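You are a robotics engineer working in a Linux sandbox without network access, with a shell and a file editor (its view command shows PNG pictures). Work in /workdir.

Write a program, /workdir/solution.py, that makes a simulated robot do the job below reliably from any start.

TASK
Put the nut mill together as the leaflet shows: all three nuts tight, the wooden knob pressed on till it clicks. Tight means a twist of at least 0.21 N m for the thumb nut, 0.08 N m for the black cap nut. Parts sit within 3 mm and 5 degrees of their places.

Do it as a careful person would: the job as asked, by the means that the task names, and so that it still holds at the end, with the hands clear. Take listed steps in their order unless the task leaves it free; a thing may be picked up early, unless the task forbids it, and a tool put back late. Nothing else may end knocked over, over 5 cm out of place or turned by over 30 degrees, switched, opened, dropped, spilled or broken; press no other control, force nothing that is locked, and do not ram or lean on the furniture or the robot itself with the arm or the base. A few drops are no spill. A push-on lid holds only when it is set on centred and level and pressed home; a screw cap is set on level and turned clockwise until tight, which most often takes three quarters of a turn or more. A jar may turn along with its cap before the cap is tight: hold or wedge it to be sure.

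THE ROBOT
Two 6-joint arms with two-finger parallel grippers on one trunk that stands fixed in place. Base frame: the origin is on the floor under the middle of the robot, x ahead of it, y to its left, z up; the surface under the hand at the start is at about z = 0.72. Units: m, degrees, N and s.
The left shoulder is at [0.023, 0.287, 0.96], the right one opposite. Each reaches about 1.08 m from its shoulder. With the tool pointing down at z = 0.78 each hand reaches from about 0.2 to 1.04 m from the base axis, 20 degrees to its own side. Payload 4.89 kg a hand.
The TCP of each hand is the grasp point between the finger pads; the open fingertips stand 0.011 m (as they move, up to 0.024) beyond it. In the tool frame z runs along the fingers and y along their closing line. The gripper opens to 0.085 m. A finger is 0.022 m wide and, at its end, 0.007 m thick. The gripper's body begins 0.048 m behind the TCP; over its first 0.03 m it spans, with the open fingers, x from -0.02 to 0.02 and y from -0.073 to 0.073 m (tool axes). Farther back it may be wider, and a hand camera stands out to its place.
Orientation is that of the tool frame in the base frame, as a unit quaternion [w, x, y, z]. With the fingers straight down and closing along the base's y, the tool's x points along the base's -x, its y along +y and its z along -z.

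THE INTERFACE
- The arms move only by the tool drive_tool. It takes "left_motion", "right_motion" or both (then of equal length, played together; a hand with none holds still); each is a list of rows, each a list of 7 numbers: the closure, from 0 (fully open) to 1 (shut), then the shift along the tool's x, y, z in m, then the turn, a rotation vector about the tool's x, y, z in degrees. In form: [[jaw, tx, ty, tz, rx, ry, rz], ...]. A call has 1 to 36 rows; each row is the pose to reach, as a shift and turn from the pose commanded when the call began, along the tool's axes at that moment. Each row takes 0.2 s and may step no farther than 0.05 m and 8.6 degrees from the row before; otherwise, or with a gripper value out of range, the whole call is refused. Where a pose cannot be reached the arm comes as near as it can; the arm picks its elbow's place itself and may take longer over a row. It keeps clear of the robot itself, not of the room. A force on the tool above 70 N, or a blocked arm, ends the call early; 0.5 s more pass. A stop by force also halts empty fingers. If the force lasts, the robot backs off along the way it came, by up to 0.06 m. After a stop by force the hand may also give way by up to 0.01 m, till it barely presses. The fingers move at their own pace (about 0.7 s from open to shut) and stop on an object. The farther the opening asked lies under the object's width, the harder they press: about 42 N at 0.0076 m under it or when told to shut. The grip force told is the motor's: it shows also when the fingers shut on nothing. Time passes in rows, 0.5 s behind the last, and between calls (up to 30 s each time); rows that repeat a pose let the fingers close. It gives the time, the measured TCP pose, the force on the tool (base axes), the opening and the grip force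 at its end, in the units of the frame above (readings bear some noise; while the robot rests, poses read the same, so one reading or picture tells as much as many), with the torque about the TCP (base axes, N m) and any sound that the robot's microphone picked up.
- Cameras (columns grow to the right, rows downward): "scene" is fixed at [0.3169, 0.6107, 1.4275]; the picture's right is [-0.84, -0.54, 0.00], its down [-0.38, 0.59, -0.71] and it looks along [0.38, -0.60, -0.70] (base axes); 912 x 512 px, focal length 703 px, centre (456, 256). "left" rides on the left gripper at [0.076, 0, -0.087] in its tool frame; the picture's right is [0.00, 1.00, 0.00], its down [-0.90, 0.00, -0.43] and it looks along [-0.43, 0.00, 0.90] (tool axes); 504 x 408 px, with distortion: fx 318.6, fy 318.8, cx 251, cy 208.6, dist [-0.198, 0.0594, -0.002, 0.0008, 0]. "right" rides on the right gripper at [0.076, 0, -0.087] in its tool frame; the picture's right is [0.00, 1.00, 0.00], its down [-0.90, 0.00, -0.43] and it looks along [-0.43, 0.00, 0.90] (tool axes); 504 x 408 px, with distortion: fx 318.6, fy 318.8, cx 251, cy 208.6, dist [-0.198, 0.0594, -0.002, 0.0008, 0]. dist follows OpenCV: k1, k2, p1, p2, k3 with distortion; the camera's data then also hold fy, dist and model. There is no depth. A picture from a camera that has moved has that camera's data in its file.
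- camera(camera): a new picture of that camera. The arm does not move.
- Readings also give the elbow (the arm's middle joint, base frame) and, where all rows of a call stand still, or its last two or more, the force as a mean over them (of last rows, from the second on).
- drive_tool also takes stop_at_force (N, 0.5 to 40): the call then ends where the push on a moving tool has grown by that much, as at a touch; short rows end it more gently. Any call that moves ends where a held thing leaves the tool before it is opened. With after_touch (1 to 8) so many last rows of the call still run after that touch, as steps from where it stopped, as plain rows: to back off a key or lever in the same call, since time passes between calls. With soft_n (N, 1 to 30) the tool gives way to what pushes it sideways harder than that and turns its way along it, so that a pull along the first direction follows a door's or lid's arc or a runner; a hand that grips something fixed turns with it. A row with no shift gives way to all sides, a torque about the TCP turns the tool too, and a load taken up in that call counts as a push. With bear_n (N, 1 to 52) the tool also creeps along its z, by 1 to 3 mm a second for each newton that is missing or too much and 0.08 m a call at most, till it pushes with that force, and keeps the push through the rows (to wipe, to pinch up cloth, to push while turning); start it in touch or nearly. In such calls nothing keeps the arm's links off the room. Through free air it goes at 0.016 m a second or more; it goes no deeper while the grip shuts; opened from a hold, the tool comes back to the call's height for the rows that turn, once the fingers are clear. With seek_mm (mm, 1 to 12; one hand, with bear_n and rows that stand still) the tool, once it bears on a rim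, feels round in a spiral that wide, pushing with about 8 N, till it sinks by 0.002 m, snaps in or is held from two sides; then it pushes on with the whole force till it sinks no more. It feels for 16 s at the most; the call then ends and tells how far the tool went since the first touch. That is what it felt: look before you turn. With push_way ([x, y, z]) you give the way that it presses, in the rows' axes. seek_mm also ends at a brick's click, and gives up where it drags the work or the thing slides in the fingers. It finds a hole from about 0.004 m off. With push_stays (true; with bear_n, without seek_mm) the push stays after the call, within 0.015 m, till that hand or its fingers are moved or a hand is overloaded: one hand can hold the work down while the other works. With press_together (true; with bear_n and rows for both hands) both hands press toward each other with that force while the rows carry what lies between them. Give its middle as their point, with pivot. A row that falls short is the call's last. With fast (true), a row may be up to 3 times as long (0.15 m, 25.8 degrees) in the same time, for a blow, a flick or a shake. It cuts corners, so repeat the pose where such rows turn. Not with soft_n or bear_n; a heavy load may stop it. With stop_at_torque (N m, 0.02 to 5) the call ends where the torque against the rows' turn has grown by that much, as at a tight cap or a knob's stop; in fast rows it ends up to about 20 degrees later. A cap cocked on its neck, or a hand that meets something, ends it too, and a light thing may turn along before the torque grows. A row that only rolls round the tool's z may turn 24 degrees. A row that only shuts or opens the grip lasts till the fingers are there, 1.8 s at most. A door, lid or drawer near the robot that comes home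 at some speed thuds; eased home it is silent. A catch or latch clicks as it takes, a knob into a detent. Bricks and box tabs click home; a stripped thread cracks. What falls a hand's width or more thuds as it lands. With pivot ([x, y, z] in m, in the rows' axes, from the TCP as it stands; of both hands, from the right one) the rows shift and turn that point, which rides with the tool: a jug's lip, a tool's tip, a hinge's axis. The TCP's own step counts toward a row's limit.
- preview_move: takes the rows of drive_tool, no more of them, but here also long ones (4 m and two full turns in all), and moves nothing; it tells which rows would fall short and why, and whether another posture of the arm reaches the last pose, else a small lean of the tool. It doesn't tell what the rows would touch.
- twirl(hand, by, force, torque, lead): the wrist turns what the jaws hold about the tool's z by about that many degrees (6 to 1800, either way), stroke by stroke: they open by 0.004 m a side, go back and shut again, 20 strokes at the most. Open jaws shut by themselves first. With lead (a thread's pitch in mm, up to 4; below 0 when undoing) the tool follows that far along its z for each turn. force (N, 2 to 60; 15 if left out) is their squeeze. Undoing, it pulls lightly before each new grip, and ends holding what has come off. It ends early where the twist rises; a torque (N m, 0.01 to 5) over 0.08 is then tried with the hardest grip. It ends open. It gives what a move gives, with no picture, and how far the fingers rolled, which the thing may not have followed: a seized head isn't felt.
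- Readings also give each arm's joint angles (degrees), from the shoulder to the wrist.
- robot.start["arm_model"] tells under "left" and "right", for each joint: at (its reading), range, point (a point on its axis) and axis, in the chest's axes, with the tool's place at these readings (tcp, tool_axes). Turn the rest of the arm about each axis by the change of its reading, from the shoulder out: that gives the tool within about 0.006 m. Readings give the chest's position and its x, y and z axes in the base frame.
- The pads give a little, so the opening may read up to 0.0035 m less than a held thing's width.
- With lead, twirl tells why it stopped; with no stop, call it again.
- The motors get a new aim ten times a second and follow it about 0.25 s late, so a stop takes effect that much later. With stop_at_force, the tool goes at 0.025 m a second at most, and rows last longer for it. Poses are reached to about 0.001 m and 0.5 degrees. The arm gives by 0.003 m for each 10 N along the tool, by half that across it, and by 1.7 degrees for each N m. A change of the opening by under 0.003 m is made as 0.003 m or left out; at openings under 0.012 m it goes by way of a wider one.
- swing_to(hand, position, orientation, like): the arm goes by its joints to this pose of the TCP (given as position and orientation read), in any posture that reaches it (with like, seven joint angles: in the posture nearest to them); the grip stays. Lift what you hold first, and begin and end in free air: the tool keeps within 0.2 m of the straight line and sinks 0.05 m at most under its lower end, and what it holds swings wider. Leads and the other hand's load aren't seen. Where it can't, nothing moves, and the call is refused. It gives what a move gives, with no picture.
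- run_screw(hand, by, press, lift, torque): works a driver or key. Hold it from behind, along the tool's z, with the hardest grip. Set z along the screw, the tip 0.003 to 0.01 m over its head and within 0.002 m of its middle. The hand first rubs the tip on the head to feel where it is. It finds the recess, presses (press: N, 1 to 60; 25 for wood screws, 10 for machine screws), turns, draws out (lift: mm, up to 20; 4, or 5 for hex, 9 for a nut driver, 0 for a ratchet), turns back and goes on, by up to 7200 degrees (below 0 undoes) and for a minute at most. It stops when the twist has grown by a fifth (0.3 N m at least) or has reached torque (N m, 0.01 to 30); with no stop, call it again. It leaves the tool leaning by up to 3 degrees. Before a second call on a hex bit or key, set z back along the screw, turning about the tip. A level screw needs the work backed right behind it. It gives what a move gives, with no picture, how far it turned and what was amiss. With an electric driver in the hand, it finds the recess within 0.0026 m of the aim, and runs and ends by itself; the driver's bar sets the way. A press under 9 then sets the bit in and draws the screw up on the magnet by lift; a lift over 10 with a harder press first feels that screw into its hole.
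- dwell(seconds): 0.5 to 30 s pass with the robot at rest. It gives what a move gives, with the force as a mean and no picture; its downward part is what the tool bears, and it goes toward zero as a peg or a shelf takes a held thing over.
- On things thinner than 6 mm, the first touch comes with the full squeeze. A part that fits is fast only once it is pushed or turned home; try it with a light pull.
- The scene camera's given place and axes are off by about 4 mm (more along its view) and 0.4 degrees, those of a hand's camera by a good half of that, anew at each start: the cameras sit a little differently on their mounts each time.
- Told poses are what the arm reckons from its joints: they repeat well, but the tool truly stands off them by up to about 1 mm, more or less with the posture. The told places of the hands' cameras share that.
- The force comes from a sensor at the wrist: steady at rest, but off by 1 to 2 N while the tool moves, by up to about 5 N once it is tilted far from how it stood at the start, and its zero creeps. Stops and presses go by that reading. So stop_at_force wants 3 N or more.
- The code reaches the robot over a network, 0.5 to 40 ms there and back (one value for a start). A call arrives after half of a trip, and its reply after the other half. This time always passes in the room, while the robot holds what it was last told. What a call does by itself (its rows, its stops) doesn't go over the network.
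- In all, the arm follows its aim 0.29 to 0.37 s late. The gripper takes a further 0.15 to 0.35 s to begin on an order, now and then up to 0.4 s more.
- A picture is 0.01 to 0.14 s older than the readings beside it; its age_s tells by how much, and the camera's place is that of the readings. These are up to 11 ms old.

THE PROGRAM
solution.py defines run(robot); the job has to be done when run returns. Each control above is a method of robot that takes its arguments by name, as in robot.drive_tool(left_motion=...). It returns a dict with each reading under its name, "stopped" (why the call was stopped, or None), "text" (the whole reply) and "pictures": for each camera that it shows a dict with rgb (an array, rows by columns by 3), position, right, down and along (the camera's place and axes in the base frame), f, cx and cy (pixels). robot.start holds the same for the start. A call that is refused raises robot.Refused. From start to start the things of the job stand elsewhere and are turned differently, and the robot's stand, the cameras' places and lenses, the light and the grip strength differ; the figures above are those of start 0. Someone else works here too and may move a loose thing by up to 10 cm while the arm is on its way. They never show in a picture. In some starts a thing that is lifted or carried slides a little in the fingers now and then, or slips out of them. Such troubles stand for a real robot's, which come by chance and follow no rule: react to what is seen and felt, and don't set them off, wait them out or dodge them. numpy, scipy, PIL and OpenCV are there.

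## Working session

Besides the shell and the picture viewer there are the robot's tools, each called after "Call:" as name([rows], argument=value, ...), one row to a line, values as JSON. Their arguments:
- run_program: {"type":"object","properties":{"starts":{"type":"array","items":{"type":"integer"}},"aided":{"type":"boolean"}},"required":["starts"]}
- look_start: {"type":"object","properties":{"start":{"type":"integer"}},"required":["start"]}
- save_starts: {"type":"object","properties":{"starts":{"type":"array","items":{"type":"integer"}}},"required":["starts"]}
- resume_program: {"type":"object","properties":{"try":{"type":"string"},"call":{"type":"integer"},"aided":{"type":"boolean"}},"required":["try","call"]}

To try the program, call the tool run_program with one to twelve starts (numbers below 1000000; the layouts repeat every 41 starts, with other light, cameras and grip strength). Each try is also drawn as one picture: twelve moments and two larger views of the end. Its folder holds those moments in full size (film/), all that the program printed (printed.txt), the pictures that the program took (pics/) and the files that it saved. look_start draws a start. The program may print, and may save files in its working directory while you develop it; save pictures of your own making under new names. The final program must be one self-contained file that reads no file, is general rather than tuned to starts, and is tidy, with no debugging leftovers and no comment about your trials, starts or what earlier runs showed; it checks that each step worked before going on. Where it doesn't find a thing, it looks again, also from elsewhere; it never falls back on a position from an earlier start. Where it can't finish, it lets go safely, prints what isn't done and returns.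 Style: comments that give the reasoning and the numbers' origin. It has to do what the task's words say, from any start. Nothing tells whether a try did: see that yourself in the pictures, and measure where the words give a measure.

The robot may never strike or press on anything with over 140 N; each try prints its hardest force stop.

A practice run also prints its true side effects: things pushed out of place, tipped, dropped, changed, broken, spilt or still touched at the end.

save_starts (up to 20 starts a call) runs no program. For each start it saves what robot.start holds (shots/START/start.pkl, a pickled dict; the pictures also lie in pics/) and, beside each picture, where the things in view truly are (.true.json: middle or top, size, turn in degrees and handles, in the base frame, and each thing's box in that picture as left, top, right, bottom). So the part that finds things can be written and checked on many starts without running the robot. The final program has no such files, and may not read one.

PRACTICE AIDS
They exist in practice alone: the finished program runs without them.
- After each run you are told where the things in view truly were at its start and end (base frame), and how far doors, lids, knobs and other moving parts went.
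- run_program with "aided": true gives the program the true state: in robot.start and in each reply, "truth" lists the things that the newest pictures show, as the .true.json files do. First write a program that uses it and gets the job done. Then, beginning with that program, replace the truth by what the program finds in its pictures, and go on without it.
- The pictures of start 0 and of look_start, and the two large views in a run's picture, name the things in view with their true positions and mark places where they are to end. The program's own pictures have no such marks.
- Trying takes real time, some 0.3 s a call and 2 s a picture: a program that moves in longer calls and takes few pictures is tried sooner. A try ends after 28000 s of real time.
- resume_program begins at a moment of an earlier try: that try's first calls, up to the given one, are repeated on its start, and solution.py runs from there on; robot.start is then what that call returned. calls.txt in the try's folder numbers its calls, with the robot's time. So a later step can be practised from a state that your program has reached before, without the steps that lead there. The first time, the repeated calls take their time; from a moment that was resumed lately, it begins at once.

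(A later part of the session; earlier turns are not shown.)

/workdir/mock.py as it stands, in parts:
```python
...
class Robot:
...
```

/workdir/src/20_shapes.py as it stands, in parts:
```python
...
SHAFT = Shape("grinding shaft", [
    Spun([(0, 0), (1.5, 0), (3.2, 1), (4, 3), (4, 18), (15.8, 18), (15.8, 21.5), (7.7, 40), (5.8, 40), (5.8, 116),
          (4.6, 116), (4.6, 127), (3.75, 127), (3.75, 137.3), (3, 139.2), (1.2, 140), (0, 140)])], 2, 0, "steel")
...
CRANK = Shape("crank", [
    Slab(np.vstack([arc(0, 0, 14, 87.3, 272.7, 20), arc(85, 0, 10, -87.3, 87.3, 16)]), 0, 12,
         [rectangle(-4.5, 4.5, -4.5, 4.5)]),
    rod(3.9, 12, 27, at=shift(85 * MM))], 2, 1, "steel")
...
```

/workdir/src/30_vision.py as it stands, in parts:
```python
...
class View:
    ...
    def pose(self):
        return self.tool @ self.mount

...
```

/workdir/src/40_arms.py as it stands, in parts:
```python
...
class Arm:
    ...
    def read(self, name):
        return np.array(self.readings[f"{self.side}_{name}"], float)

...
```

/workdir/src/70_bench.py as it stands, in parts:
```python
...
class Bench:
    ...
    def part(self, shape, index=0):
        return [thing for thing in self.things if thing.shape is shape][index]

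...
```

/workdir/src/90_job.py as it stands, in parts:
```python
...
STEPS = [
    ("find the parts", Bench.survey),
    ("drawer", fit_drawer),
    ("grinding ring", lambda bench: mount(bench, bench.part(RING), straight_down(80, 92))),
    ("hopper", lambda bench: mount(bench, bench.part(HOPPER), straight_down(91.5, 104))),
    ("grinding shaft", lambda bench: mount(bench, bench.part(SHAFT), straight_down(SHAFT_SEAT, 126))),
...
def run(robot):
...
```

```bash
cd /workdir && cat src/60_grips.py src/70_bench.py
```

```text
# ---------------------------------------------------------------- choosing a grip

# Two opposite faces that the pads can press on. `at` has its y along the closing line; `patch` is the
# rectangle (x0, x1, z0, z1) that they may touch and `aims` the spots (x, z) in it to aim for, in mm.
Pinch = collections.namedtuple("Pinch", "at width patch aims cost")


def across(width, bottom, top, spin=0):
    """A pinch across a round part, where the pads touch it along a line."""
    return Pinch(turn(Z, spin), width, (0, 0, bottom, top), [(0, (bottom + top) / 2)], 0)


def end_to_end(height, radius):
    return Pinch(shift(z=height / 2 * MM) @ turn(X, 90), height, (-radius, radius, -radius, radius), [(0, 0), (0, radius / 2)], 1.5)


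LOOSE = 5  # a grip of this cost carries a part, but doesn't hold it against a push

PINCHES = {
    DRAWER: [Pinch(shift(y=-58.2 * MM), 8, (-50, 50, 10, 45), [(x, 38) for x in (-28, 0, 28)], 0)]
    + [Pinch(turn(Z, spin) @ shift(y=43 * MM), 4, (-50, 50, 10, 40), [(x, 33) for x in (-36, 0, 36)], 1) for spin in (90, -90)],
    # The ring is best held where the fingers don't hide its lugs.
    RING: [across(58, 12, 22.3, spin)._replace(cost=np.cos(np.radians(spin)) ** 2) for spin in range(0, 180, 18)],
    HOPPER: [Pinch(shift(y=48.5 * MM), 4.4, (-10, 10, 42, 52), [(0, 47)], 0), across(66.8, 0, 11.5)._replace(cost=LOOSE)],
    SHAFT: [Pinch(np.eye(4), 12, (0, 0, 42, 116), [(0, z) for z in range(60, 111, 10)], 0)],
    BRIDGE: [Pinch(np.eye(4), 32, (-68, 68, 0, 8), [(x, 4) for x in (-36, -18, 0, 18, 36)], 0)],
    NUT: [across(29.6, 4.2, 15), end_to_end(15, 7)],
    BUSH: [across(27.4, 7.4, 17.4), end_to_end(17.4, 7)],
    COLLAR: [across(24, 0, 12), end_to_end(12, 9)],
    CRANK: [Pinch(np.eye(4), 28 - max(0, x - 11) * 8 / 85, (0, 85, 0, 12), [(x, 6)], 0) for x in (12, 20, 28, 36, 48, 60)]
    + [Pinch(shift(85 * MM) @ turn(Z, spin), 7.8, (0, 0, 12, 27), [(0, 21)], 1) for spin in range(0, 180, 30)],
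    CAP: [across(29.5, 0, 13), end_to_end(21, 7)],
    KNOB: [across(28.2, 21, 31), end_to_end(36.1, 7)],
}
# Where the long parts are best held; from 35 mm off they twist out of line in the grip. The shaft balances
# there. The crank is held halfway between its balance and its hub, which has to bear a push.
BALANCE = {SHAFT: (0, 0, 50), CRANK: (20, 0, 6)}

# The tool's pose in the part's frame, the gap when it holds, and the opening to come and go with.
Grip = collections.namedtuple("Grip", "cost pose width opening")


@functools.cache
def grips(shape):
    """All ways to hold a shape, the firmest first."""
    def room(poses, gap_mm):
        return np.concatenate([clearance(placed(some, hand_balls(gap_mm)), [Thing(shape, np.eye(4))], 3 * MM, -np.inf)
                               for some in np.array_split(poses, 1 + len(poses) // 200)])

    found = []
    balance = np.array(BALANCE[shape]) * MM if shape in BALANCE else shape.middle
    for pinch in PINCHES[shape]:
        x0, x1, z0, z1 = pinch.patch
        patch = np.array([(x, 0, z) for x in np.arange(x0, x1 + 0.1) for z in np.arange(z0, z1 + 0.1)]) * MM
        width, tip = pinch.width * MM, fingertip(pinch.width * MM)
        if shape.folds == 0 and x0 == x1:
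            ways = [(lean, 0) for lean in range(-165, 181, 15)]
        else:
            ways = itertools.product(range(-60, 61, 15) if pinch.at[2, 2] else (0,), (0, 180))
        tools, costs = [], []
        spots = list(itertools.product((-6, 0, 6), (1, 3, 4.5, 6, 9, 12, 15)))
        if x0 == x1 and z1 - z0 < 14:  # leaning fingers reach a low part only with their corners
            spots += itertools.product((-8.5, 8.5), (2, 3))
        for (lean, flip), (x, z), (aside, deep) in itertools.product(ways, pinch.aims, spots):
            tool = (shift(x * MM, 0, z * MM) @ turn(Y, lean) @ turn(Z, flip) @ DOWN @ shift(-aside * MM, 0, deep * MM - tip))
            touch = apply(inverse(tool), patch)
            touch = touch[(abs(touch[:, 0]) < 10.5 * MM) & (touch[:, 2] < tip - 0.4 * MM)]
            spread = np.linalg.norm(np.ptp(touch, axis=0)) / MM if len(touch) else 0
            if spread >= 5:
                centre = touch.mean(0)
                lever = np.linalg.norm(apply(pinch.at @ tool, centre) - balance)
                # Firm: a long contact, well up the pad and in its middle, near the point of balance.
                twisting = lever / 0.06 if shape not in BALANCE else lever / 0.03 if lever < 0.035 else LOOSE
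                costs.append(pinch.cost + max(0, 11 - spread) / 4 + max(0, 8 - (tip - centre[2]) / MM) / 5
                             + (centre[0] / (10 * MM)) ** 2 + twisting + min(abs(lean), 90) / 120)
                tools.append(pinch.at @ tool)
        tools = np.array(tools)
        # Nothing else of the part may be in the fingers' way as they come and as they close.
        shut = room(tools, round(pinch.width + 1.5)) > 0
        for spare, cost in ((12, 0), (6, 0.7)):
            opening = max(14, round(pinch.width + spare))
            free = np.minimum(room(tools, opening), room(tools @ shift(z=-0.015), opening)) > 1.5 * MM
            found += [Grip(costs[k] + cost, tools[k], width, opening * MM) for k in np.flatnonzero(shut & free)]
    return sorted(found, key=lambda grip: grip.cost)


def alike(shape, pose):
    """All poses (of a round shape: every 15 degrees) in which the shape fills the same space."""
    if shape.folds == 0 and abs(pose[2, 2]) < 0.999:  # start with its y level, as fingers close best
        pose = pose @ turn(Z, np.degrees(np.arctan2(pose[2, 1], pose[2, 0])))
    poses = [pose @ turn(Z, spin) for spin in np.arange(0, 360, 360 / (shape.folds or 24))]
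    if shape is COLLAR:
        poses += [pose @ about(shape.middle, turn(Y, 180)) for pose in poses]
    return np.array(poses)


def strain(side, tools, gaps, things):
    """For each tool pose: how awkward it is (lean, joints near their ends, little room), or infinity."""
    shape, tools = tools.shape[:-2], tools.reshape(-1, 4, 4)
    room, lean = posture(side, tools)[0], leaning(tools)
    cost = np.where((room > 4) & (lean < 63), 0.5 * (lean / 45) ** 2 + np.maximum(0, 16 - room) / 16, np.inf)
    free = np.full(len(tools), 5 * MM)
    # A few of the hand's balls rule out most poses; only the rest are tried with all of them.
    for stride, gap in [(9, gaps[0])] + [(1, gap) for gap in gaps]:
        live = np.flatnonzero(np.isfinite(cost) & (free > TOUCHING))
        for some in np.array_split(live, 1 + len(live) // (200 * stride)) if len(live) else ():
            free[some] = np.minimum(free[some], clearance(arm_balls(side, tools[some], gap, stride=stride), things, 5 * MM))
    return np.where(free > TOUCHING, cost + (5 * MM - free) / (6 * MM), np.inf).reshape(shape)


TOUCHING = 1.2 * MM  # the tool stands off its told pose by about 1 mm
STANDOFF = shift(z=-0.06)  # from so far back along the fingers the camera sees the part beyond them


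class Station:
    """A place where a part is taken or left, and what is in the way there.

    ways: for each way in which the part may stand there, the poses that lead to it; the last is the place itself."""

    def __init__(self, ways, things):
        self.ways, self.things, self.known = ways, things, {}

    def strains(self, arm, choice):
        """For each grip and each way: the strain on this arm."""
        def gaps(grip):
            return grip.opening, grip.width

        new = sorted((grip for grip in choice if (arm, id(grip)) not in self.known), key=gaps)
        for both, group in itertools.groupby(new, gaps):
            group = list(group)
            tools = self.ways @ np.array([grip.pose for grip in group])[:, None, None]
            costs = strain(arm.side, tools, both, self.things).max(2)
            costs[posture(arm.side, tools[:, :, -1] @ STANDOFF)[0].reshape(costs.shape) < 2] = np.inf
            self.known.update({(arm, id(grip)): cost for grip, cost in zip(group, costs)})
        return [self.known[arm, id(grip)] for grip in choice]


def station_at(shape, pose, things):
    return Station(alike(shape, pose)[:, None], things)


# `start` is the pose in which the part is taken, `way` the poses that lead to its goal.
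Plan = collections.namedtuple("Plan", "cost arm grip start way")


def plans(bench, choice, source, goal):
    """Ways to bring a part from one station to another with one of these grips, about in the order of their cost.
    A grasp that has been tried costs a little more; after two or three tries, nearly any other is better."""
    queue, count = [], itertools.count()
    for first in range(0, len(choice), 40):
        for arm in bench.arms:
            batch = choice[first:first + 40]
            for station in sorted((source, goal), key=lambda station: -len(station.known)):
                batch = [grip for grip, cost in zip(batch, station.strains(arm, batch)) if np.isfinite(cost.min())]
            for grip, take, leave in zip(batch, source.strains(arm, batch), goal.strains(arm, batch)):
                for k in np.argsort(take)[:3]:
                    tool = source.ways[k, -1] @ grip.pose
                    roll = turned_from(goal.ways[:, -1] @ grip.pose, tool) + turned_from(arm.aim, tool)
                    tries = sum(used is arm and np.all(np.less(apart(tool, pose), (0.02, 25))) for used, pose in bench.grasps)
                    total = grip.cost + take[k] + leave + roll / 900 + tries ** 2 / 2
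                    if np.isfinite(total.min()):
                        plan = Plan(total.min(), arm, grip, source.ways[k, -1], goal.ways[np.argmin(total)])
                        heapq.heappush(queue, (plan.cost, next(count), plan))
        while queue and (first + 40 >= len(choice) or queue[0][0] < choice[first + 40].cost + 1.2):
            yield heapq.heappop(queue)[2]


# ---------------------------------------------------------------- the bench: moving about and looking

PARKED = {"right": frame((0.42, -0.45, 1.0)) @ DOWN, "left": frame((0.42, 0.45, 1.0)) @ DOWN}

# The leaflet and other people's things stand round the work. The hands keep out of that space as a whole.
CLUTTER = Shape("clutter", [box(0, 600, -900, 900, 0, 80)], 60)
LEAFLET = Shape("leaflet", [box(0, 600, -900, 900, 0, 350)], 60)

# Each board lies on one side of the mill. Big parts are looked for first: they hide the small ones.
KITS = {"right": (RIGHT_BOARD, -0.28, (BRIDGE, CRANK, BUSH, COLLAR, NUT, NUT, CAP, KNOB)),
        "left": (LEFT_BOARD, 0.28, (HOPPER, DRAWER, RING, SHAFT))}
SOCKET = shift(-16 * MM, -66.3 * MM, BOARD_TOP)  # where the shaft can stand on its board

# Six views (azimuth, slant, roll, distance) that see a board from all sides and with the camera rolled all
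# ways: only then can the camera's place on the tool be told from the board's place on the table.
OVERVIEW = ((90, 14, 0, 0.36), (180, 27, -40, 0.36), (-90, 27, -100, 0.33), (0, 14, -40, 0.33),
            (-90, 14, 60, 0.35), (150, 27, 120, 0.33))


def like(axes):
    """Rates cameras by how far they are turned from these axes."""
    return lambda cameras: turned_from(cameras, axes)


def aslant(direction, angle):
    """Rates cameras by how far they are from looking at this angle to a direction."""
    return lambda cameras: abs(np.degrees(np.arccos(np.clip(cameras[:, :3, 2] @ direction, -1, 1))) - angle)


class Bench:
    """Both arms, and what is known of the things on the table."""

    def __init__(self, robot):
        self.arms = [Arm(robot, "right"), Arm(robot, "left")]
        self.things, self.mill, self.leaflet = [], None, []
        self.mounted = []  # the parts that sit in the mill
        self.held = None   # the part that is in a hand
        self.busy = None   # the arm that has to stay where it is
        self.last_used = self.arms[0]
        self.grasps = []   # the arm and the tool pose of each grasp tried in this step

    def part(self, shape, index=0):
        return [thing for thing in self.things if thing.shape is shape][index]

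    def besides(self, *these):
        return [thing for thing in self.things if thing not in these and thing is not self.held]

    def loose(self, *but):
        return [thing for thing in self.besides(*but, *self.mounted) if thing.shape not in FIXTURES]

    def obstacles(self, *but):
        fences = list(self.leaflet)
        if len(self.things) > 2:
            spread = np.vstack([skin_balls(thing) for thing in self.things])
            x, y = self.mill.middle[:2]
            far, left, right = spread[:, 0].max(), max(spread[:, 1].max(), y + 0.44), min(spread[:, 1].min(), y - 0.44)
            fences += [Thing(CLUTTER, shift(*at, TABLE_Z) @ turn(Z, facing))
                       for at, facing in (((far + 0.05, y), 0), ((x, left + 0.07), 90), ((x, right - 0.07), -90))]
        return self.besides(*but) + fences

    # Only one arm is over the table at a time, unless the other is `busy` there.

    def other(self, arm):
        return self.arms[arm is self.arms[0]]

    def way(self, arm, start, goal, gap, load, things, leeway=0.0):
        other = self.other(arm)
        there = other.aim if other is self.busy or goal is PARKED[arm.side] else PARKED[other.side]
        return route(arm.side, start, goal, gap, load, things, arm_balls(other.side, there, other.gap), leeway)

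    def try_to_go(self, arm, pose, opening=None, leeway=0.0):
        """Moves through free air if there is a way. Empty jaws narrow as it sets out and widen when it is there."""
        gap = arm.gap if opening is None else min(arm.gap, opening)
        rows = self.way(arm, arm.aim, pose, gap, arm.load, self.obstacles(), leeway)
        if rows:
            if pose is not PARKED[arm.side] and self.other(arm) is not self.busy:
                self.park(self.other(arm))
            self.last_used = arm
            arm.opening = arm.opening if opening is None else min(arm.opening, opening)
            stopped = arm.drive(rows)
            if stopped:
                raise Trouble(f"the {arm.side} hand didn't get through: {stopped}")
            if opening is not None and abs(arm.gap - opening) > 2 * MM:
                arm.set_jaws(opening)
        return bool(rows)

    def go(self, arm, pose, opening=None):
        # What was planned with a margin mustn't fail because a newer look has moved something by a mm or two.
        if not (self.try_to_go(arm, pose, opening) or self.try_to_go(arm, pose, opening, 3 * MM)):
            raise Trouble(f"the {arm.side} hand has no clear way")

    def park(self, arm):
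        if apart(arm.aim, PARKED[arm.side])[0] > 5 * MM:
            self.go(arm, PARKED[arm.side])

    def nearer_arm(self, point):
        return self.other(self.busy) if self.busy else self.arms[int(point[1] > self.mill.middle[1] + 0.07)]

    def look_at(self, arm, target, distance, rate):
        """A picture of the target from the best rated viewpoint that the arm can get to."""
        tools, cameras = viewpoints(arm, target, distance)
        hidden = ~in_sight(cameras[:, :3, 3], target, [self.mill] if self.mill else [])
        things = self.obstacles()
        order = np.argsort(rate(cameras) + 0.1 * turned_from(tools, arm.aim) + 60 * hidden)[:400]
        roomy = (k for k in order if clearance(arm_balls(arm.side, tools[k], FULL_GAP), things) > 15 * MM)
        for k in itertools.islice(roomy, 15):
            if self.try_to_go(arm, tools[k], FULL_GAP):
                return arm.look()
        raise NoView("there is no place to look from")

    def close_views(self, target, distance):
        """Two pictures of the target, 45 degrees apart."""
        arm = self.nearer_arm(target)
        first = self.look_at(arm, target, distance, aslant(-Z, 27))
        return [first, self.look_at(arm, target, distance, aslant(first.pose[:3, 2], 45))]

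    def overview(self, arm, x, y):
        mirror, target = 1 if arm.side == "right" else -1, np.array([x, y, TABLE_Z + 0.01])
        return [self.look_at(arm, target, distance, like(camera_axes(mirror * azimuth, slant, mirror * roll)))
                for azimuth, slant, roll, distance in OVERVIEW]

    # The mill.

    def move_mill(self, pose):
        change = pose @ inverse(self.mill.pose)
        for thing in [self.mill] + self.mounted:
            thing.pose = change @ thing.pose

    def mill_views(self, arm):
        """Pictures of the mill's front and back, as nearly as the arm can."""
        sides = [apply(frame(axes=self.mill.pose[:3, :3]), unit((0, y, -1.2))) for y in (1, -1)]
        return [self.look_at(arm, self.mill.middle, 0.3, aslant(ray, 0)) for ray in sides]

    def find_mill(self):
        """Searches the stretch of table that both arms can reach. Gives the right hand's close pictures of the mill."""
        found = Thing(MILL, np.eye(4))
        for side, x, y in ((0, 0.76, -0.08), (1, 0.76, 0.05), (0, 0.7, -0.25), (0, 0.85, -0.05)):
            arm = self.arms[side]
            view = self.look_at(arm, np.array([x, y, TABLE_Z + 0.04]), 0.42, like(camera_axes(180, 14, 0)))
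            if not self.mill:
                balance(arm.gain, [view])
            search = Search([view], (x - 0.23, y - 0.23), (x + 0.23, y + 0.23), [])
            found = max(found, search.find(MILL, [self.mill.pose] if self.mill else []), key=lambda thing: thing.score)
            if found.score > SURE:
                break
        if found.score < DOUBTFUL:
            raise Trouble("the mill body is not to be seen")
        if self.mill:
            self.move_mill(found.pose @ turn(Z, 180 * (apart(found.pose, self.mill.pose)[1] > 90)))
        else:
            self.mill, self.leaflet = found, [Thing(LEAFLET, shift(found.middle[0] + 0.28, found.middle[1], TABLE_Z))]
            self.things.append(found)
        views = self.mill_views(self.arms[0])
        self.move_mill(fit(MILL, self.mill.pose, views, (5, 5, 5, 0.01, 0.01, 3), self.mounted)[0])
        return views

    def refit_mill(self, view, *screens):
        """Corrects the mill's place as this hand sees it; pushes shift the mill a little."""
        screens = self.mounted + list(screens)
        pose, score = fit(MILL, self.mill.pose, [view], (2, 2, 0.3, 0.01, 0.01, 1), screens)
        if score > 0.15:
            self.move_mill(pose)
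        elif len(outline_in(view, self.mill, screens)[0]) > 60:  # a hand that leans far may look past it
            raise Trouble("the mill body isn't where it was")

    def check_mill(self):
        try:
            self.refit_mill(self.look_at(self.arms[0], self.mill.middle, 0.33, aslant(-Z, 27)))
        except Trouble:
            self.find_mill()

    # The parts.

    def survey(self):
        """Finds the mill, the boards and the parts, and learns where each camera sits and how it shows colours."""
        self.things, self.mill, self.leaflet = [], None, []
        for arm in self.arms:
            close = self.mill_views(arm) if self.mill else self.find_mill()
            self.survey_side(arm, close)

    def survey_side(self, arm, close):
        shape, aside, parts = KITS[arm.side]
        centre = self.mill.middle[:2] + (-0.01, aside)
        views = self.overview(arm, *centre)
        balance(arm.gain, views)
        board = Search(views, centre - 0.12, centre + 0.12, [self.mill]).find(shape)
        if board.score < 0.1:
            raise Trouble(f"the {shape.name} is not to be seen")
        calibrate(arm.mount, [board, self.mill], views + close)
        face(board, views, [self.mill])
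        if arm is self.arms[0]:
            face_mill(self.mill, views + close)
        self.things.append(board)
        # Parts lie up to 0.1 m beside their board; behind it stand other people's things.
        search = Search(views, board.middle[:2] - (0.2, 0.22), board.middle[:2] + (0.17, 0.22), [self.mill, board])
        for part in parts:
            self.things.append(search.find(part, [board.pose @ SOCKET] if part is SHAFT else []))
            search.known.append(self.things[-1])

    def look_closely(self, guess, known):
        """What close pictures show of a part at or near a guessed place."""
        shape, middle = guess.shape, guess.middle
        views = self.close_views(middle, 0.16 + 1.2 * shape.radius)
        found = settle(shape, [guess.pose], views, known)
        if shape.radius < 0.025:  # from afar, a small part looks much the same any way up
            turned = settle(shape, frame(middle) @ stances(shape) @ frame(-shape.middle), views, known)
            found = max(found, turned, key=lambda thing: thing.score)
        if found.score < SURE:
            nearby = Search(views, middle[:2] - 0.06, middle[:2] + 0.06, known).find(shape, places=2)
            found = max(found, nearby, key=lambda thing: thing.score)
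        if shape is RING:
            found.pose, _ = face_ring(found.pose, views, known)
        return found

    def review(self, x, y, part):
        """Searches a patch of table for a part, and for its neighbours if they too have moved. Yields the likeliest finds."""
        views = self.overview(self.nearer_arm((x, y)), x, y)
        near = [other for other in self.loose(part) if max(abs(other.middle[:2] - (x, y))) < 0.15]
        moved = [other for other in near if colour_match(other, views, [self.mill]) < 0.25]
        search = Search(views, (x - 0.21, y - 0.21), (x + 0.21, y + 0.21), self.besides(part, *moved))
        for thing in moved:
            found = search.find(thing.shape, [thing.pose])
            if found.score > DOUBTFUL:
                thing.pose, thing.score = found.pose, found.score
                search.known.append(thing)
        for _ in range(2):
            search.known.append(search.find(part.shape, [part.pose]))
            if search.known[-1].score < 0.1:
                break
            yield search.known[-1]

    def guesses(self, part):
        """Where a part may be: where it was last seen, then round there, then on both sides of the mill."""
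        if part.score > 0.1:
            yield part
        x, y, _ = self.mill.middle
        for patch in (np.minimum(part.middle[:2], (x + 0.05, np.inf)), (x, y - 0.28), (x, y + 0.28), (x, y)):
            with contextlib.suppress(NoView):
                yield from self.review(*patch, part)

    def locate(self, part):
        """Finds a part anew. Other things of its colour can score over DOUBTFUL too, so such a find counts only
        where it bears out a sure one, or when nothing better turns up."""
        best = Thing(part.shape, part.pose)
        for guess in self.guesses(part):
            with contextlib.suppress(NoView):
                found = self.look_closely(guess, self.besides(part))
                best = max(best, found, key=lambda thing: thing.score)
                confirmed = guess.score > SURE and np.linalg.norm(found.middle - guess.middle) < 5 * MM
                if found.score > (DOUBTFUL if confirmed else SURE - 0.04):
                    best = found
                    break
        if best.score < DOUBTFUL:
            part.score = 0.0
            raise Trouble(f"the {part.shape.name} is not to be seen")
        part.pose, part.score = best.pose, best.score
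```

```bash
cd /workdir && cat src/80_handling.py
```

```text
# ---------------------------------------------------------------- taking parts and putting them down

def workable(bench, part, plan):
    """Whether the arm has a clear way for every leg of the plan."""
    arm, grip, things = plan.arm, plan.grip, bench.obstacles(part)
    take, leave = plan.start @ grip.pose, plan.way @ grip.pose
    straight = between(take, take @ STANDOFF, 0.01) + between(leave[-1], leave[-1] @ STANDOFF, 0.01)
    straight += [pose for a, b in zip(leave, leave[1:]) for pose in between(a, b, 0.01)]
    above = leave[0] if len(leave) > 1 else shift(z=0.025) @ leave[0]
    return (arm.reaches(straight) and clearance(arm_balls(arm.side, np.array(straight), grip.opening), things).min() > MM
            and bench.way(arm, take, above, grip.width, Thing(part.shape, inverse(grip.pose)), things)
            and bench.way(arm, arm.aim, take @ STANDOFF, grip.opening, None, things + [Thing(part.shape, plan.start)]))


def first_workable(bench, part, choice, source, goal):
    return next((plan for plan in itertools.islice(plans(bench, choice, source, goal), 30) if workable(bench, part, plan)), None)


def holds(arm, width):
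    """Whether the jaws have shut on something this wide; the pads give by up to 3.5 mm."""
    return max(MM, width - 4 * MM) < arm.gap < width + 3 * MM


def close_in(arm, tool):
    """Moves the open jaws round something, and stops if a finger lands on anything."""
    arm.move(tool, step=5 * MM, stop_at_force=8)
    if apart(arm.pose, tool)[0] > 3 * MM:
        raise Trouble("a finger met something")


LONG = 0.045  # the radius from which a part counts as long


def fit_load(arm, view, screens, slack, change=np.eye(4), along=Z):
    """Fits the held part to the hand's own picture; gives its pose in the tool's frame and the score.

    slack (x, y, z in mm, swing in degrees) and change count between the pads, with z toward `along`."""
    shape, pads = arm.load.shape, shift(z=fingertip(arm.gap) - 6 * MM) @ swing(Z, along)
    wobble = 2 if shape.radius > LONG else 0.05  # a small part is too short to show a slight tilt
    start = view.tool @ pads @ change @ inverse(pads) @ arm.load.pose
    pose, score = fit(shape, start, [view], (*slack[:3], wobble, max(wobble, slack[3]), wobble), screens, at=view.tool @ pads)
    return inverse(view.tool) @ pose, score


def refit_load(arm, view, screens=()):
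    """Corrects the held part's pose, and tells whether the picture shows it. One picture hardly tells how far off
    a thing is, so it is only asked what may have happened: nothing, a slide along gravity, or a swing between the pads."""
    def merit(found):
        # A wide swing needs stronger evidence, above all for a small part: that looks much the same any way up.
        return found[1] * (1 - apart(found[0], arm.load.pose)[1] / (400 if long else 100))

    tried, long = functools.partial(fit_load, arm, view, screens), arm.load.shape.radius > LONG
    downs = [unit(-tool[2, :3] * (1, 0, 1)) for tool in (view.tool, arm.taken)]
    step = np.degrees(3 * MM / arm.load.shape.radius)
    moves = [tried((0.4, 0.5, 1, 2), shift(z=far * MM), down)
             for down in downs[:1 + (angle_between(*downs) > 15)] for far in range(-4, 11, 2)]
    moves += [tried((0.4, 0.5, 0.4, step), turn(Y, k * step)) for k in range(-20, 21) if abs(k * step) < (50 if long else 35)]
    if long:  # it does show its distance, so any slide can be told
        moves += [tried((2, 0.5, 2, 3), shift(x * MM, 0, z * MM)) for x in (-6, -3, 0, 3, 6) for z in (0, 3)]
    (pose, score), moved = tried((0.3, 0.5, 0.3, 0)), max(moves, key=merit)
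    if merit(moved) > max(DOUBTFUL, 1.15 * score + 0.03):
        pose, score = moved
    if score < 0.15:
        return False
    arm.load.pose = pose
    if arm.load.shape is RING:  # it may roll between the pads; its lugs show that to about a degree
        turned, score = face_ring(view.tool @ pose, [view], screens, range(-12, 13, 3))
        if score > 0.2 and apart(turned, view.tool @ pose)[1] > 2:
            arm.load.pose = inverse(view.tool) @ turned
    return True


def pick(bench, part, plan):
    arm, grip = plan.arm, plan.grip
    bench.grasps.append((arm, plan.start @ grip.pose))
    bench.go(arm, plan.start @ grip.pose @ STANDOFF, grip.opening)
    # A last look, since someone may have moved the part. Until it is in the hand it counts as lost.
    others, view = bench.besides(part), arm.look()
    part.pose, score = fit(part.shape, plan.start, [view], (1, 1, 0.05, 0.05, 0.05, 0.05), others)
    part.score = 0.0
    if score < 0.15 or colour_match(part, [view], others) < 0.15:
        raise Trouble(f"the {part.shape.name} isn't where it was")
    close_in(arm, part.pose @ grip.pose)
    arm.set_jaws(0)
    if not holds(arm, grip.width):
        raise Trouble(f"the jaws missed the {part.shape.name}")
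    bench.held, part.score = part, score
    for each in bench.arms:
        each.sounds = ""
    arm.load, arm.grip, arm.taken = Thing(part.shape, inverse(arm.pose) @ part.pose), grip, arm.pose
    # The jaws may have pushed it aside, but it still rests at the same height.
    pose, score = fit_load(arm, arm.look(), [], (1.5, 1, 0.05, 0), along=unit(-arm.pose[2, :3] * (1, 0, 1)))
    if score > 0.15:
        arm.load.pose = pose


def carry(bench, arm, pose):
    """Brings the held part to this pose."""
    bench.go(arm, pose @ inverse(arm.load.pose))
    if not holds(arm, arm.grip.width):
        raise Trouble(f"the {arm.load.shape.name} slipped out")


def back_off(arm):
    """Draws the fingers straight back, as far as the arm can."""
    arm.drive(itertools.takewhile(arm.reaches, between(arm.aim, arm.aim @ STANDOFF, 0.015)))


def let_go(bench, arm):
    bench.held.pose = arm.pose @ arm.load.pose
    arm.set_jaws(arm.grip.opening)
    bench.held = arm.load = None
    back_off(arm)


def put_down(bench, arm, pose):
    carry(bench, arm, shift(z=0.025) @ pose)
    arm.move(shift(z=-3 * MM) @ pose @ inverse(arm.load.pose), step=3 * MM, stop_at_force=5)
    let_go(bench, arm)


def put_back(bench, arm):
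    """Sets the held part down where it was taken. If it has swung too far in the fingers to be set down as it
    was, the hand goes back as it stood; if there is no way back at all, it sinks from where it is."""
    with contextlib.suppress(Trouble):
        return put_down(bench, arm, bench.held.pose)
    if holds(arm, arm.grip.width):
        with contextlib.suppress(Trouble):
            bench.try_to_go(arm, shift(z=0.07) @ arm.taken, leeway=3 * MM)
        arm.move(shift(z=TABLE_Z - arm.aim[2, 3]) @ arm.aim, step=5 * MM, stop_at_force=5)
    if holds(arm, arm.grip.width):
        let_go(bench, arm)


def recover(bench):
    """After trouble: puts a held part back, and frees both hands."""
    for arm in sorted(bench.arms, key=lambda arm: arm is bench.busy):
        if arm.load and holds(arm, arm.grip.width):
            put_back(bench, arm)
        elif not arm.load and apart(arm.aim, PARKED[arm.side])[0] > 5 * MM:
            if arm.opening < arm.gap - MM:
                arm.set_jaws(arm.gap + 8 * MM)
            back_off(arm)
        if arm.load:  # it has fallen
            part = bench.held
            let_go(bench, arm)
            part.pose[2, 3], part.score = TABLE_Z, 0.0
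        if bench.busy:
            bench.park(arm)
    bench.busy = None


# ---------------------------------------------------------------- making room, and changing the grip

# How far its axis leans when a round part lies on its side, from its taper.
LYING = {SHAFT: 96, HOPPER: 67.5, KNOB: 85, BUSH: 90, COLLAR: 90, NUT: 90, CAP: 90}


def resting_places(bench, part, keep_out):
    """Poses in which the part can rest on a board with room round it: upright ones first, then by their room."""
    shape, skin = part.shape, skin_balls(Thing(part.shape, np.eye(4)))
    upright = [turn(Z, yaw) for yaw in range(0, 360 // (shape.folds or 360), 30) if shape is not SHAFT]
    # A part on its head may need room before it can be turned over, and falls the last 15 degrees by itself.
    headlong = [turn(Y, 180)] if part.axis[2] < -0.7 else []
    lying = [turn(Z, toward) @ turn(Y, LYING[shape] + short) for toward in range(0, 360, 30)
             for short in (0, 15)[:1 + len(headlong)] if shape in LYING]
    grid = np.array([shift(x * MM, y * MM, BOARD_TOP) for x in range(-120, 121, 20) for y in range(-80, 81, 20)])
    others, found = bench.besides(part) + keep_out, []
    for board, stance in itertools.product(bench.besides(bench.mill, *bench.loose(), *bench.mounted), upright + lying + headlong):
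        stance = frame(-np.r_[apply(stance, shape.middle)[:2], np.min(shape.skin @ stance[2, :3])]) @ stance
        feet = placed(grid @ stance, skin[apply(stance, skin[:, :3])[:, 2] < 4 * MM])
        poses = board.pose @ grid[np.all(abs(feet[..., :2]) < (0.14, 0.095), (1, 2))] @ stance
        # Lifted a little, it is clear of the board unless one of the board's pegs is in its way.
        poses = poses[clearance(placed(shift(z=6 * MM) @ poses, skin), [board], 6 * MM) > 5 * MM]
        room = clearance(placed(poses, skin[::3]), [thing for thing in others if thing is not board], 0.05, -np.inf)
        # Best is a roomy place within easy reach of both arms, but not toward the table's edge.
        x, y = poses[:, :2, 3].T
        merit = np.minimum(room, 0.04) - 0.06 * np.hypot(x - 0.5, y) - 0.25 * np.maximum(0, board.middle[0] - x)
        found += [(-round(stance[2, 2]), -merit[k], poses[k]) for k in np.argsort(-merit) if room[k] > 0.012][:1]
    return [pose for *_, pose in sorted(found, key=lambda place: place[:2])]


def firm_grips(shape):
    return [grip for grip in grips(shape) if grip.cost < LOOSE]


def set_aside(bench, part, source, goal=None, keep_out=()):
    """Moves a part to a free place: if possible, one from where it can be taken to the goal. Tells whether it did."""
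    choice, options = grips(part.shape), []
    for pose in resting_places(bench, part, list(keep_out)):
        place = station_at(part.shape, pose, source.things)
        there = mismatch(part.shape, pose, part.pose) > 0.02 and next(plans(bench, choice, source, place), None)
        if there:
            onward = first_workable(bench, part, firm_grips(part.shape), place, goal) if goal else there
            # Of the places from which it can't go straight on, those that turn it nearer to upright are better.
            options.append((there.cost + (onward.cost if onward else 200 - 10 * pose[2, 2]), place))
        if sum(cost < 100 for cost, _ in options) >= 4:
            break
    for _, place in sorted(options, key=lambda option: option[0]):
        plan = first_workable(bench, part, choice, source, place)
        if plan:
            pick(bench, part, plan)
            put_down(bench, plan.arm, plan.way[-1])
            return True
    return False


def clear_away(bench, part, keep_out):
    bench.locate(part)
    if not set_aside(bench, part, station_at(part.shape, part.pose, bench.obstacles(part)), keep_out=keep_out):
        raise Trouble(f"the {part.shape.name} is in the way and can't be moved")


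def easiest(bench, arms, options, gaps, things):
    """Arms with options that they can carry out, the easiest first. An option is a list of tool poses."""
    costs = np.array([strain(arm.side, options, gaps, things).max(1) for arm in arms])
    for side, k in zip(*np.unravel_index(np.argsort(costs, axis=None)[:np.isfinite(costs).sum()], costs.shape)):
        yield arms[side], options[k]


def go_to_easiest(bench, options, gaps, things):
    """Brings a hand to the first pose of the easiest option; gives the arm and the option."""
    for arm, poses in itertools.islice(easiest(bench, bench.arms, np.array(options), gaps, things), 20):
        if bench.try_to_go(arm, poses[0], gaps[0]):
            return arm, poses
    raise Trouble("neither hand gets there")


# Tool poses, seen from the tip of the shut fingers.
POKES = [turn(Z, toward) @ turn(Y, lean) @ turn(Z, roll - toward) @ DOWN @ shift(z=-fingertip(0))
         for lean in (0, 15, 30) for toward in range(0, 360, 45 if lean else 360) for roll in range(0, 360, 45)]


def tip_over(bench, bar):
    """Pushes a bar that stands on its long edge over onto its underside. The fingers meet it 5 mm above its
    middle: high enough to tip it, and to pass over it once it lies."""
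    spot, near = apply(bar.pose, (bar.shape.middle[0], 0, 5 * MM)) + 5 * MM * Z, unit(bar.axis * (1, 1, 0))
    options = [[frame(spot + far * near) @ poke for far in (0.028, -0.003)] for poke in POKES]
    arm, (_, beyond) = go_to_easiest(bench, options, (0,), bench.obstacles(bar))
    arm.move(beyond, step=3 * MM, stop_at_force=8)
    back_off(arm)


def take(bench, part, ways, keep_out=()):
    """Takes a part with a grip that can bring it along one of the ways. Gives the plan.

    If no grip suits both ends, the part is first set down some other way; if there is no room for the
    fingers, its nearest neighbour is moved."""
    if part.shape in BARS and abs(part.axis[2]) < 0.5:
        tip_over(bench, part)
        bench.locate(part)
    for _ in range(4):
        things = bench.obstacles(part)
        source, goal = station_at(part.shape, part.pose, things), Station(ways, things)
        plan = first_workable(bench, part, firm_grips(part.shape), source, goal)
        if plan:
            pick(bench, part, plan)
            return plan
        if not set_aside(bench, part, source, goal, keep_out):
            gaps = {thing: thing.distance(skin_balls(part)[:, :3]).min() for thing in bench.loose(part)}
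            if min(gaps.values(), default=1) > 0.1:
                break
            clear_away(bench, min(gaps, key=gaps.get), [*keep_out, Thing(part.shape, part.pose)])
        bench.locate(part)
    raise Trouble(f"no grip suits the {part.shape.name}")


# ---------------------------------------------------------------- putting parts in

def slide(bench, arm, poses, slack, gropes):
    """Moves the held part through the poses; where it is stopped, it gropes for the way on, so many times at most.
    Tells whether it got within `slack` of the last pose; if not, it is back at the first."""
    way, to_tool = unit(poses[-1][:3, 3] - poses[-2][:3, 3]), inverse(arm.load.pose)
    rows = np.array(poses + [frame(2 * MM * way) @ poses[-1]]) @ to_tool  # 2 mm more, to be sure of the seat

    def short():
        return (poses[-1] - arm.pose @ arm.load.pose)[:3, 3] @ way

    def nearest():
        return np.argmin(np.linalg.norm(rows[:, :3, 3] - arm.pose[:3, 3], axis=1))

    arm.drive(glide(arm.aim, rows[0], 4 * MM) + list(rows[1:]), stop_at_force=8)
    groped = False
    for _ in range(gropes):
        before = short()
        if before < slack or not holds(arm, arm.grip.width):
            break
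        arm.press(way, 8, 3, seek_mm=3)
        groped = True
        if short() > before - 1.5 * MM:
            break
        # It has sunk into something: the rest of the way lies as far aside as the feeling led.
        aside = arm.pose[:3, 3] - rows[nearest(), :3, 3]
        rows = frame(aside - way * (aside @ way)) @ rows
        arm.drive(rows[min(nearest() + 1, len(rows) - 1):], stop_at_force=8)
    if not holds(arm, arm.grip.width):
        raise Trouble(f"the {arm.load.shape.name} slipped out")
    if (groped or arm.load.shape in BARS) and short() < slack:
        # The hand also gets lower when the part tips in the fingers; a bar does that at a few N.
        seen = refit_load(arm, arm.look(), [bench.mill] + bench.mounted)
        part = arm.pose @ arm.load.pose
        beside = np.linalg.norm(np.cross((part - poses[-1])[:3, 3], way))
        if (groped and not seen) or beside > 8 * MM or angle_between(part[:3, 2], poses[-1][:3, 2]) > 12:
            slack = -np.inf
    if short() < slack:
        return True
    arm.drive(rows[nearest()::-2])
    return False


def insert(bench, arm, host, way, slack):
    """Brings the held part along a way that is given in the host's frame."""
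    shape = arm.load.shape
    if host is bench.mill:
        # A part with a key or two holes is tried a little turned, by 1 mm at its ends, if it doesn't go in.
        gropes, changes = 3, [turn(Z, skew) for skew in np.array([0, 1, -1]) * np.degrees(MM / shape.radius)]
    else:
        # The crank turns so easily that it would follow the groping. So the part is lifted and tried
        # 1.4 mm to every side: about as far off as its hole still finds the pin.
        gropes, changes = 0, [np.eye(4)] + [frame(apply(turn(Z, 120 * k + 60 * (k > 2)), 1.4 * MM * X)) for k in range(6)]
    for change in changes:
        carry(bench, arm, host.pose @ way[0])
        view = arm.look()
        seen = refit_load(arm, view)
        # The way was chosen for the grip as it was taken. A long part always shows, unless it has swung far.
        if angle_between(arm.load.axis, inverse(arm.grip.pose)[:3, 2]) > 10 or (shape.radius > LONG and not seen):
            raise Trouble(f"the {shape.name} has swung in the fingers")
        refit_host(bench, host, view, Thing(shape, view.tool @ arm.load.pose))
        corners = host.pose @ way @ change
        if slide(bench, arm, [pose for a, b in zip(corners, corners[1:]) for pose in between(a, b, 3 * MM)], slack, gropes):
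            return
    raise Trouble(f"the {shape.name} doesn't go in")


KNOB_SEAT = 85, 0, 12  # mm in the crank's frame


def place_crank(bench, pose):
    bench.part(CRANK).pose = pose
    if bench.part(KNOB) in bench.mounted:
        bench.part(KNOB).pose = pose @ frame(np.multiply(KNOB_SEAT, MM))


def refit_host(bench, host, view, *screens):
    """Corrects the pose of the mill, or that of the crank, which turns with the shaft."""
    if host is bench.mill:
        return bench.refit_mill(view, *screens)
    screens = [part for part in bench.mounted if part not in (host, bench.part(SHAFT))] + list(screens)
    starts = [about(host.pose[:3, 3], turn(Z, angle)) @ host.pose for angle in (0, -4, 4, -8, 8)]
    pose, score = best_fit(CRANK, starts, [view], (1, 1, 0.05, 0.3, 0.5, 5), screens, (5, *FINE))
    if score < 0.15:
        raise Trouble("the crank isn't where it was")
    place_crank(bench, pose)


# Until the bush holds it, the shaft leans by up to 5 degrees.
SHAFT_LEANS = np.array([turn(Z, toward) @ turn(Y, lean) for lean, step in ((0, 360), (2.5, 60), (5, 30))
                        for toward in range(0, 360, step)])


def sits(bench, part, seat, most, view):
    """Whether this picture, or else a second look from two sides, shows the part on its seat or at most so far above it."""
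    def shown(views):
        starts = seat @ SHAFT_LEANS if part.shape is SHAFT else [seat]
        pose, score = best_fit(part.shape, starts, views, (0.5, 0.5, 5, 2, 2, 1), bench.besides(part))
        return score > 0.15 and pose[2, 3] - seat[2, 3] < most

    return shown([view]) or shown(bench.close_views(apply(seat, part.shape.middle), 0.22))


def straight_down(seat, mouth, x=0):
    """The corners (mm) of the way to a seat that is so high, for a part that first meets something at `mouth`.
    From 24 mm above that, the camera still sees under the part."""
    return [(x, 0, z) for z in (mouth + 24, mouth + 6, seat)]


def mount(bench, part, corners, slack=4.5, host=None, prepare=None):
    """Lowers a part through the corners (mm, in the frame of the mill or of another host) onto its seat,
    unless it is there, and checks that it sits there.

    slack: from within so many mm it drops into place by itself, so the fingers needn't fit in all the way.
    prepare: what has to be done to the seat first."""
    def off():
        return apply(inverse(host.pose), part.pose[:3, 3]) / MM - corners[-1]

    host = host or bench.mill
    if part in bench.mounted:
        return
    if np.linalg.norm(off()[:2]) < 10:  # it has left the hand over its seat, and may have dropped into place
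        part.pose, part.score = shift(z=-off()[2] * MM) @ part.pose, DOUBTFUL
    bench.locate(part)
    if np.linalg.norm(off()[:2]) > 3.5 or abs(off()[2]) > 2.5:
        if prepare and np.linalg.norm(off()[:2]) > 10:
            prepare(bench)
        way = np.array([frame(np.multiply(corner, MM)) for corner in corners])
        spins = 4 if part.shape is CRANK else part.shape.folds or 24
        ends = np.array([way[0], shift(z=(slack - 1) * MM) @ way[-1]])
        plan = take(bench, part, np.array([host.pose @ ends @ turn(Z, 360 * k / spins) for k in range(spins)]))
        way = way @ frame(axes=(inverse(host.pose) @ plan.way[-1])[:3, :3])
        insert(bench, plan.arm, host, way, slack * MM)
        let_go(bench, plan.arm)
        view = plan.arm.look()
        refit_host(bench, host, view, part)
        seat = host.pose @ way[-1]
        if not sits(bench, part, seat, max(slack, 4.5) * MM, view):
            raise Trouble(f"the {part.shape.name} doesn't sit right")
        part.pose = seat
    bench.mounted.append(part)
```

```bash
cd /workdir && time OMP_NUM_THREADS=1 python t78.py 42 2>&1 | grep -v "knob try" | head -40; cat mock.py | head -120
```

```text
   plan hopper left 1.4 [ 0.    48.5   65.393]
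  TROUBLE the hopper has swung in the fingers mount/insert
hopper: the hopper has swung in the fingers
   plan hopper left 1.4 [ 0.    48.5   65.393]
   plan grinding shaft left 4.1 [-17.324   0.     88.838]
  TROUBLE the grinding shaft has swung in the fingers mount/insert
grinding shaft: the grinding shaft has swung in the fingers
   plan grinding shaft left 6.4 [20.859  0.    92.374]
   plan crank right 0.9 [20.     0.    23.958]
  TROUBLE the crank has swung in the fingers fit_crank/mount/insert
crank: the crank has swung in the fingers
  TROUBLE test recover/put_back/pd
   plan crank right 1.9 [10.839  0.    24.847]
   plan knob left 3.4 [-18.487   0.     29.745]
  TROUBLE the knob doesn't go in fit_knob/mount/insert
knob: the knob doesn't go in
   plan knob right 4.1 [-21.085   0.     31.245]
  slow knob cpu 13
The nut mill is put together.
1144.5000001640744
"""Kinematic stand-in for the robot: catches Python bugs and planning failures. Vision is stubbed."""
import glob,pickle,sys,time,traceback,resource
exec(''.join(open(f).read() for f in sorted(glob.glob('/workdir/src/[0-9]*.py'))))
np.set_printoptions(precision=3,suppress=True,linewidth=160)
SH=dict(mill=MILL,lboard=LEFT_BOARD,rboard=RIGHT_BOARD,drawer=DRAWER,ring=RING,hopper=HOPPER,shaft=SHAFT,bridge=BRIDGE,nut=NUT,bush=BUSH,collar=COLLAR,crank=CRANK,cap=CAP,knob=KNOB)
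VERBOSE=False
class Refused(Exception): pass
class Robot:
    Refused=Refused
    def __init__(s,start):
        F=pickle.load(open('/workdir/v/%s%d.pkl'%('found' if 40<start<1000 else 'layout',start),'rb')); s.W={}
        for h in F.values():
            for k,p in h.items():
                if k.rstrip('2') in SH: s.W[k]=Thing(SH[k.rstrip('2')],p.copy(),.5)
        s.mill=s.W['mill']; s.t=0; s.calls=0; s.pics=0
        s.pose={'left':frame((.65,.12,1.005))@DOWN,'right':frame((.65,-.38,1.02))@DOWN}; s.gap={'left':FULL_GAP,'right':FULL_GAP}
        s.hold={'left':None,'right':None}; s.M={'left':0,'right':0}; s.spin={}; s.heard=None; s.clicked=False
        s.start=s.reply(None)
    def reply(s,stopped):
        r={'stopped':stopped,'t':s.t}
        for h in s.pose:
            r[h+'_position']=s.pose[h][:3,3].copy(); r[h+'_orientation']=np.roll(Rotation.from_matrix(s.pose[h][:3,:3]).as_quat(),1)
            r[h+'_finger_gap']=s.gap[h]; r[h+'_contact_force']=[0,0,0]; r[h+'_moment']=[0,0,s.M[h]]
        if s.heard: r['heard']=s.heard; s.heard=None
        return r
    def camera(s,camera):
        s.pics+=1; s.t+=.1; c=s.pose[camera]@NOMINAL_MOUNT
        return {'pictures':{camera:dict(rgb=np.zeros((408,504,3),np.uint8),right=c[:3,0],down=c[:3,1],along=c[:3,2],f=318.,cx=251,cy=208)}}
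    def local(s,th): return inverse(s.mill.pose)@th.pose
    def jaws(s,h,want):
        if want>s.gap[h]:
            s.gap[h]=want
            if s.hold[h]:
                n=s.hold[h][0]; s.hold[h]=None; s.M[h]=0; th=s.W[n]; p=s.local(th)[:3,3]/MM
                if VERBOSE: print('   let go',n,p,'axis',th.axis)
                if n=='drawer' and abs(p[0])<2: th.pose=s.mill.pose@shift(0,min(p[1],-5.5)*MM,.01)
                for m,z in dict(ring=80,hopper=91.5,shaft=61,bridge=146,bush=146.5,collar=164,crank=176).items():
                    if n==m and np.hypot(*p[:2])<2:
                        if th.axis[2]<0: th.pose=th.pose@about(th.shape.middle,turn(Y,180))
                        th.pose[2,3]=s.mill.pose[2,3]+z*MM
                if n=='knob' and p[2]>150: th.pose[2,3]=s.mill.pose[2,3]+.194
            return
        if s.hold[h]: return
        best=None
        for n,th in s.W.items():
            P=apply(inverse(s.pose[h])@th.pose,th.shape.skin); tip=fingertip(s.gap[h])
            P=P[(abs(P[:,0])<.011)&(P[:,2]<fingertip(s.gap[h])+.3*MM)&(P[:,2]>tip-.038)&(abs(P[:,1])<s.gap[h]/2)]
            if len(P) and (not best or np.ptp(P[:,1])>best[0]): best=np.ptp(P[:,1]),n
        if best and best[1]=='shaft' and s.local(s.W['shaft'])[2,3]>.05: s.gap[h]=.0086; return
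        if best and best[0]>want:
            s.gap[h]=best[0]; s.hold[h]=best[1],inverse(s.pose[h])@s.W[best[1]].pose
            if VERBOSE: print('   holds',best[1],'%.1f'%(best[0]*1000),h,'lean %.0f'%leaning(s.pose[h]))
        else: s.gap[h]=want
    def drive_tool(s,left_motion=None,right_motion=None,**o):
        h='left' if left_motion else 'right'; rows=np.array(left_motion or right_motion); s.calls+=1
        assert 1<=len(rows)<=36 and 0<=rows[:,0].min() and rows[:,0].max()<=1,rows
        base=prev=s.pose[h]; stopped=None; s.t+=.6
        poses=[base@screw(np.r_[r[1:4],np.radians(r[4:])]) for r in rows]
        for a,b in zip([base]+poses,poses):
            d=unscrew(inverse(a)@b); ang=np.degrees(np.linalg.norm(d[3:])); roll=np.degrees(np.linalg.norm(d[3:5]))<.3 and np.linalg.norm(d[:3])<.002
            if np.linalg.norm(d[:3])>.05 or ang>(24 if roll else 8.6): print('ROW TOO LONG',d[:3],np.degrees(d[3:]),where())
        room=posture(h,np.array(poses))[0].min()
        if room<0: print('  OUT OF REACH %.1f'%room,where())
        g0=s.gap[h]; s.jaws(h,(1-rows[0,0])*FULL_GAP)
        if len(rows)==1 and abs(g0-s.gap[h])>MM: s.t+=.8
        worst=(1,None)
        for p in poses:
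            s.t+=max(.2,apart(s.pose[h],p)[0]/.025 if 'stop_at_force' in o else 0)
            if s.hold[h]:
                n,rel=s.hold[h]; th=s.W[n]; q=s.local(th)[:3,3]/MM; thread={'nut':(154,161),'nut2':(154,161),'cap':(188,196)}.get(n)
                turned=-np.degrees(unscrew(p@inverse(s.pose[h]))[5])
                if thread and abs(q[1])<3 and abs(q[0])<66 and q[2]>150 and q[2]<thread[1]+2.6 and (abs(turned)>.5 or n in s.spin):
                    if n=='cap' and s.spin.get(n,0)>2300 and apart(s.pose[{'left':'right','right':'left'}[h]],s.mill.pose)[0]>.3:
                        for m in('crank',)+(('knob',) if s.local(s.W['knob'])[2,3]>.15 else ()): s.W[m].pose=about(th.pose[:3,3],turn(Z,-turned))@s.W[m].pose
                    else:
                        s.spin[n]=s.spin.get(n,0)+turned; full=(thread[1]-thread[0])/1.25*360
                        th.pose[2,3]=s.mill.pose[2,3]+max(thread[0],thread[1]-s.spin[n]/360*1.25)*MM; s.M[h]=max(0,s.spin[n]-full)*.0125
                        if s.M[h]>o.get('stop_at_torque',9): stopped='torque'
                else: th.pose=p@rel
            s.pose[h]=p
            for n,th in s.W.items():
                if not s.hold[h] or n!=s.hold[h][0]:
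                    c=clearance(arm_balls(h,p,s.gap[h],stride=2),[th],.005,-np.inf); worst=min(worst,(float(c),n))
            if stopped: break
        if o.get('bear_n',0)>=30 and not s.clicked: s.clicked=True; s.heard='snap'; s.W['knob'].pose[2,3]=s.mill.pose[2,3]+.188
        if worst[0]<0 and VERBOSE: print('   touches %s %.1f'%(worst[1],worst[0]*1000),where())
        return s.reply(stopped)
def where(): return '/'.join(f.name for f in traceback.extract_stack()[3:-2] if f.name not in('drive','move','<lambda>','persist','run'))
def true_near(shape,pose,far=.012):
    c=[t for t in R.W.values() if t.shape is shape]; t=min(c,key=lambda t:np.linalg.norm(t.middle-apply(pose,shape.middle)))
    return t if np.linalg.norm(t.middle-apply(pose,shape.middle))<far else None
def fit(shape,pose,views,slack,others=(),widths=FINE,at=None):
    t=true_near(shape,pose)
    if not t: return pose,0.05
    for v in views:
        if len(outline_in(v,t,[o for o in others if o.shape is not shape])[0])<25: print('  few edge points',shape.name,len(outline_in(v,t,others)[0]),where())
    if shape in(MILL,CRANK,DRAWER): return t.pose.copy(),.5
    return frame(t.middle-apply(pose,shape.middle))@pose,.5
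def settle(shape,poses,views,known):
    t=true_near(shape,poses[0]); return Thing(shape,t.pose.copy(),.5) if t else Thing(shape,poses[0],.05)
class Search:
    def __init__(s,views,low,high,known): s.low,s.high,s.known=low,high,list(known)
    def find(s,shape,hints=(),places=5):
        for t in R.W.values():
            if t.shape is shape and np.all(t.middle[:2]>s.low) and np.all(t.middle[:2]<s.high) and not any(k.shape is shape and np.linalg.norm(k.middle-t.middle)<.02 for k in s.known): return Thing(shape,t.pose.copy(),.5)
        return Thing(shape,np.eye(4))
calibrate=face=face_mill=balance=lambda *a:None
face_ring=lambda pose,*a:(pose,.3)
nudged=lambda shape,poses,views:poses[8:]
colour_match=lambda *a:1.
_persist=persist
def persist(bench,name,step,tries=2):
    t,c=R.t,time.process_time(); ok=_persist(bench,name,step,tries)
    if VERBOSE: print('== %s sim %.0f cpu %.1f'%(name,R.t-t,time.process_time()-c))
    elif time.process_time()-c>12: print('  slow %s cpu %.0f'%(name,time.process_time()-c))
    return ok
_tr=Trouble.__init__
def _tr2(s,*a): print('  TROUBLE',a[0],'/'.join(f.name for f in traceback.extract_stack()[3:-1] if f.name not in('drive','move','<lambda>','persist','run'))); Exception.__init__(s,*a)
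Trouble.__init__=_tr2
_aside=set_aside
real	1m0.665s
user	0m59.952s
sys	0m0.692s
```

```bash
cd /workdir && cat > t80.py <<'E'
exec(open('t78.py').read().split("mock.R=Robot")[0])
_pk2=mock.pick
def pk2(b,part,plan):
    if part.shape in(SHAFT,CRANK): print('     part z %.4f axis'%part.pose[2,3],part.axis, 'grasps',len(b.grasps))
    return _pk2(b,part,plan)
mock.pick=pk2
_pd2=mock.put_down
def pd2(bench,arm,pose):
    n=mock.R.hold[arm.side][0]
    _pd2(bench,arm,pose)
    mock.R.W[n].pose=pose.copy()
mock.put_down=pd2
mock.STEPS[:]=[s for s in mock.STEPS if s[0] in('find the parts','grinding shaft')]
mock.R=Robot(int(sys.argv[1])); mock.run(mock.R); print(mock.R.t)
E
OMP_NUM_THREADS=1 python t80.py 42 2>&1 | head
```

```text
     part z 0.7372 axis [ 0.484 -0.875 -0.029] grasps 0
   plan grinding shaft right 3.2 [-19.021   0.     64.053]
  TROUBLE the grinding shaft has swung in the fingers mount/insert
grinding shaft: the grinding shaft has swung in the fingers
     part z 0.7372 axis [ 0.484 -0.875 -0.029] grasps 1
   plan grinding shaft left 3.2 [-19.021   0.     64.053]
The nut mill is put together.
166.6999999999991
```

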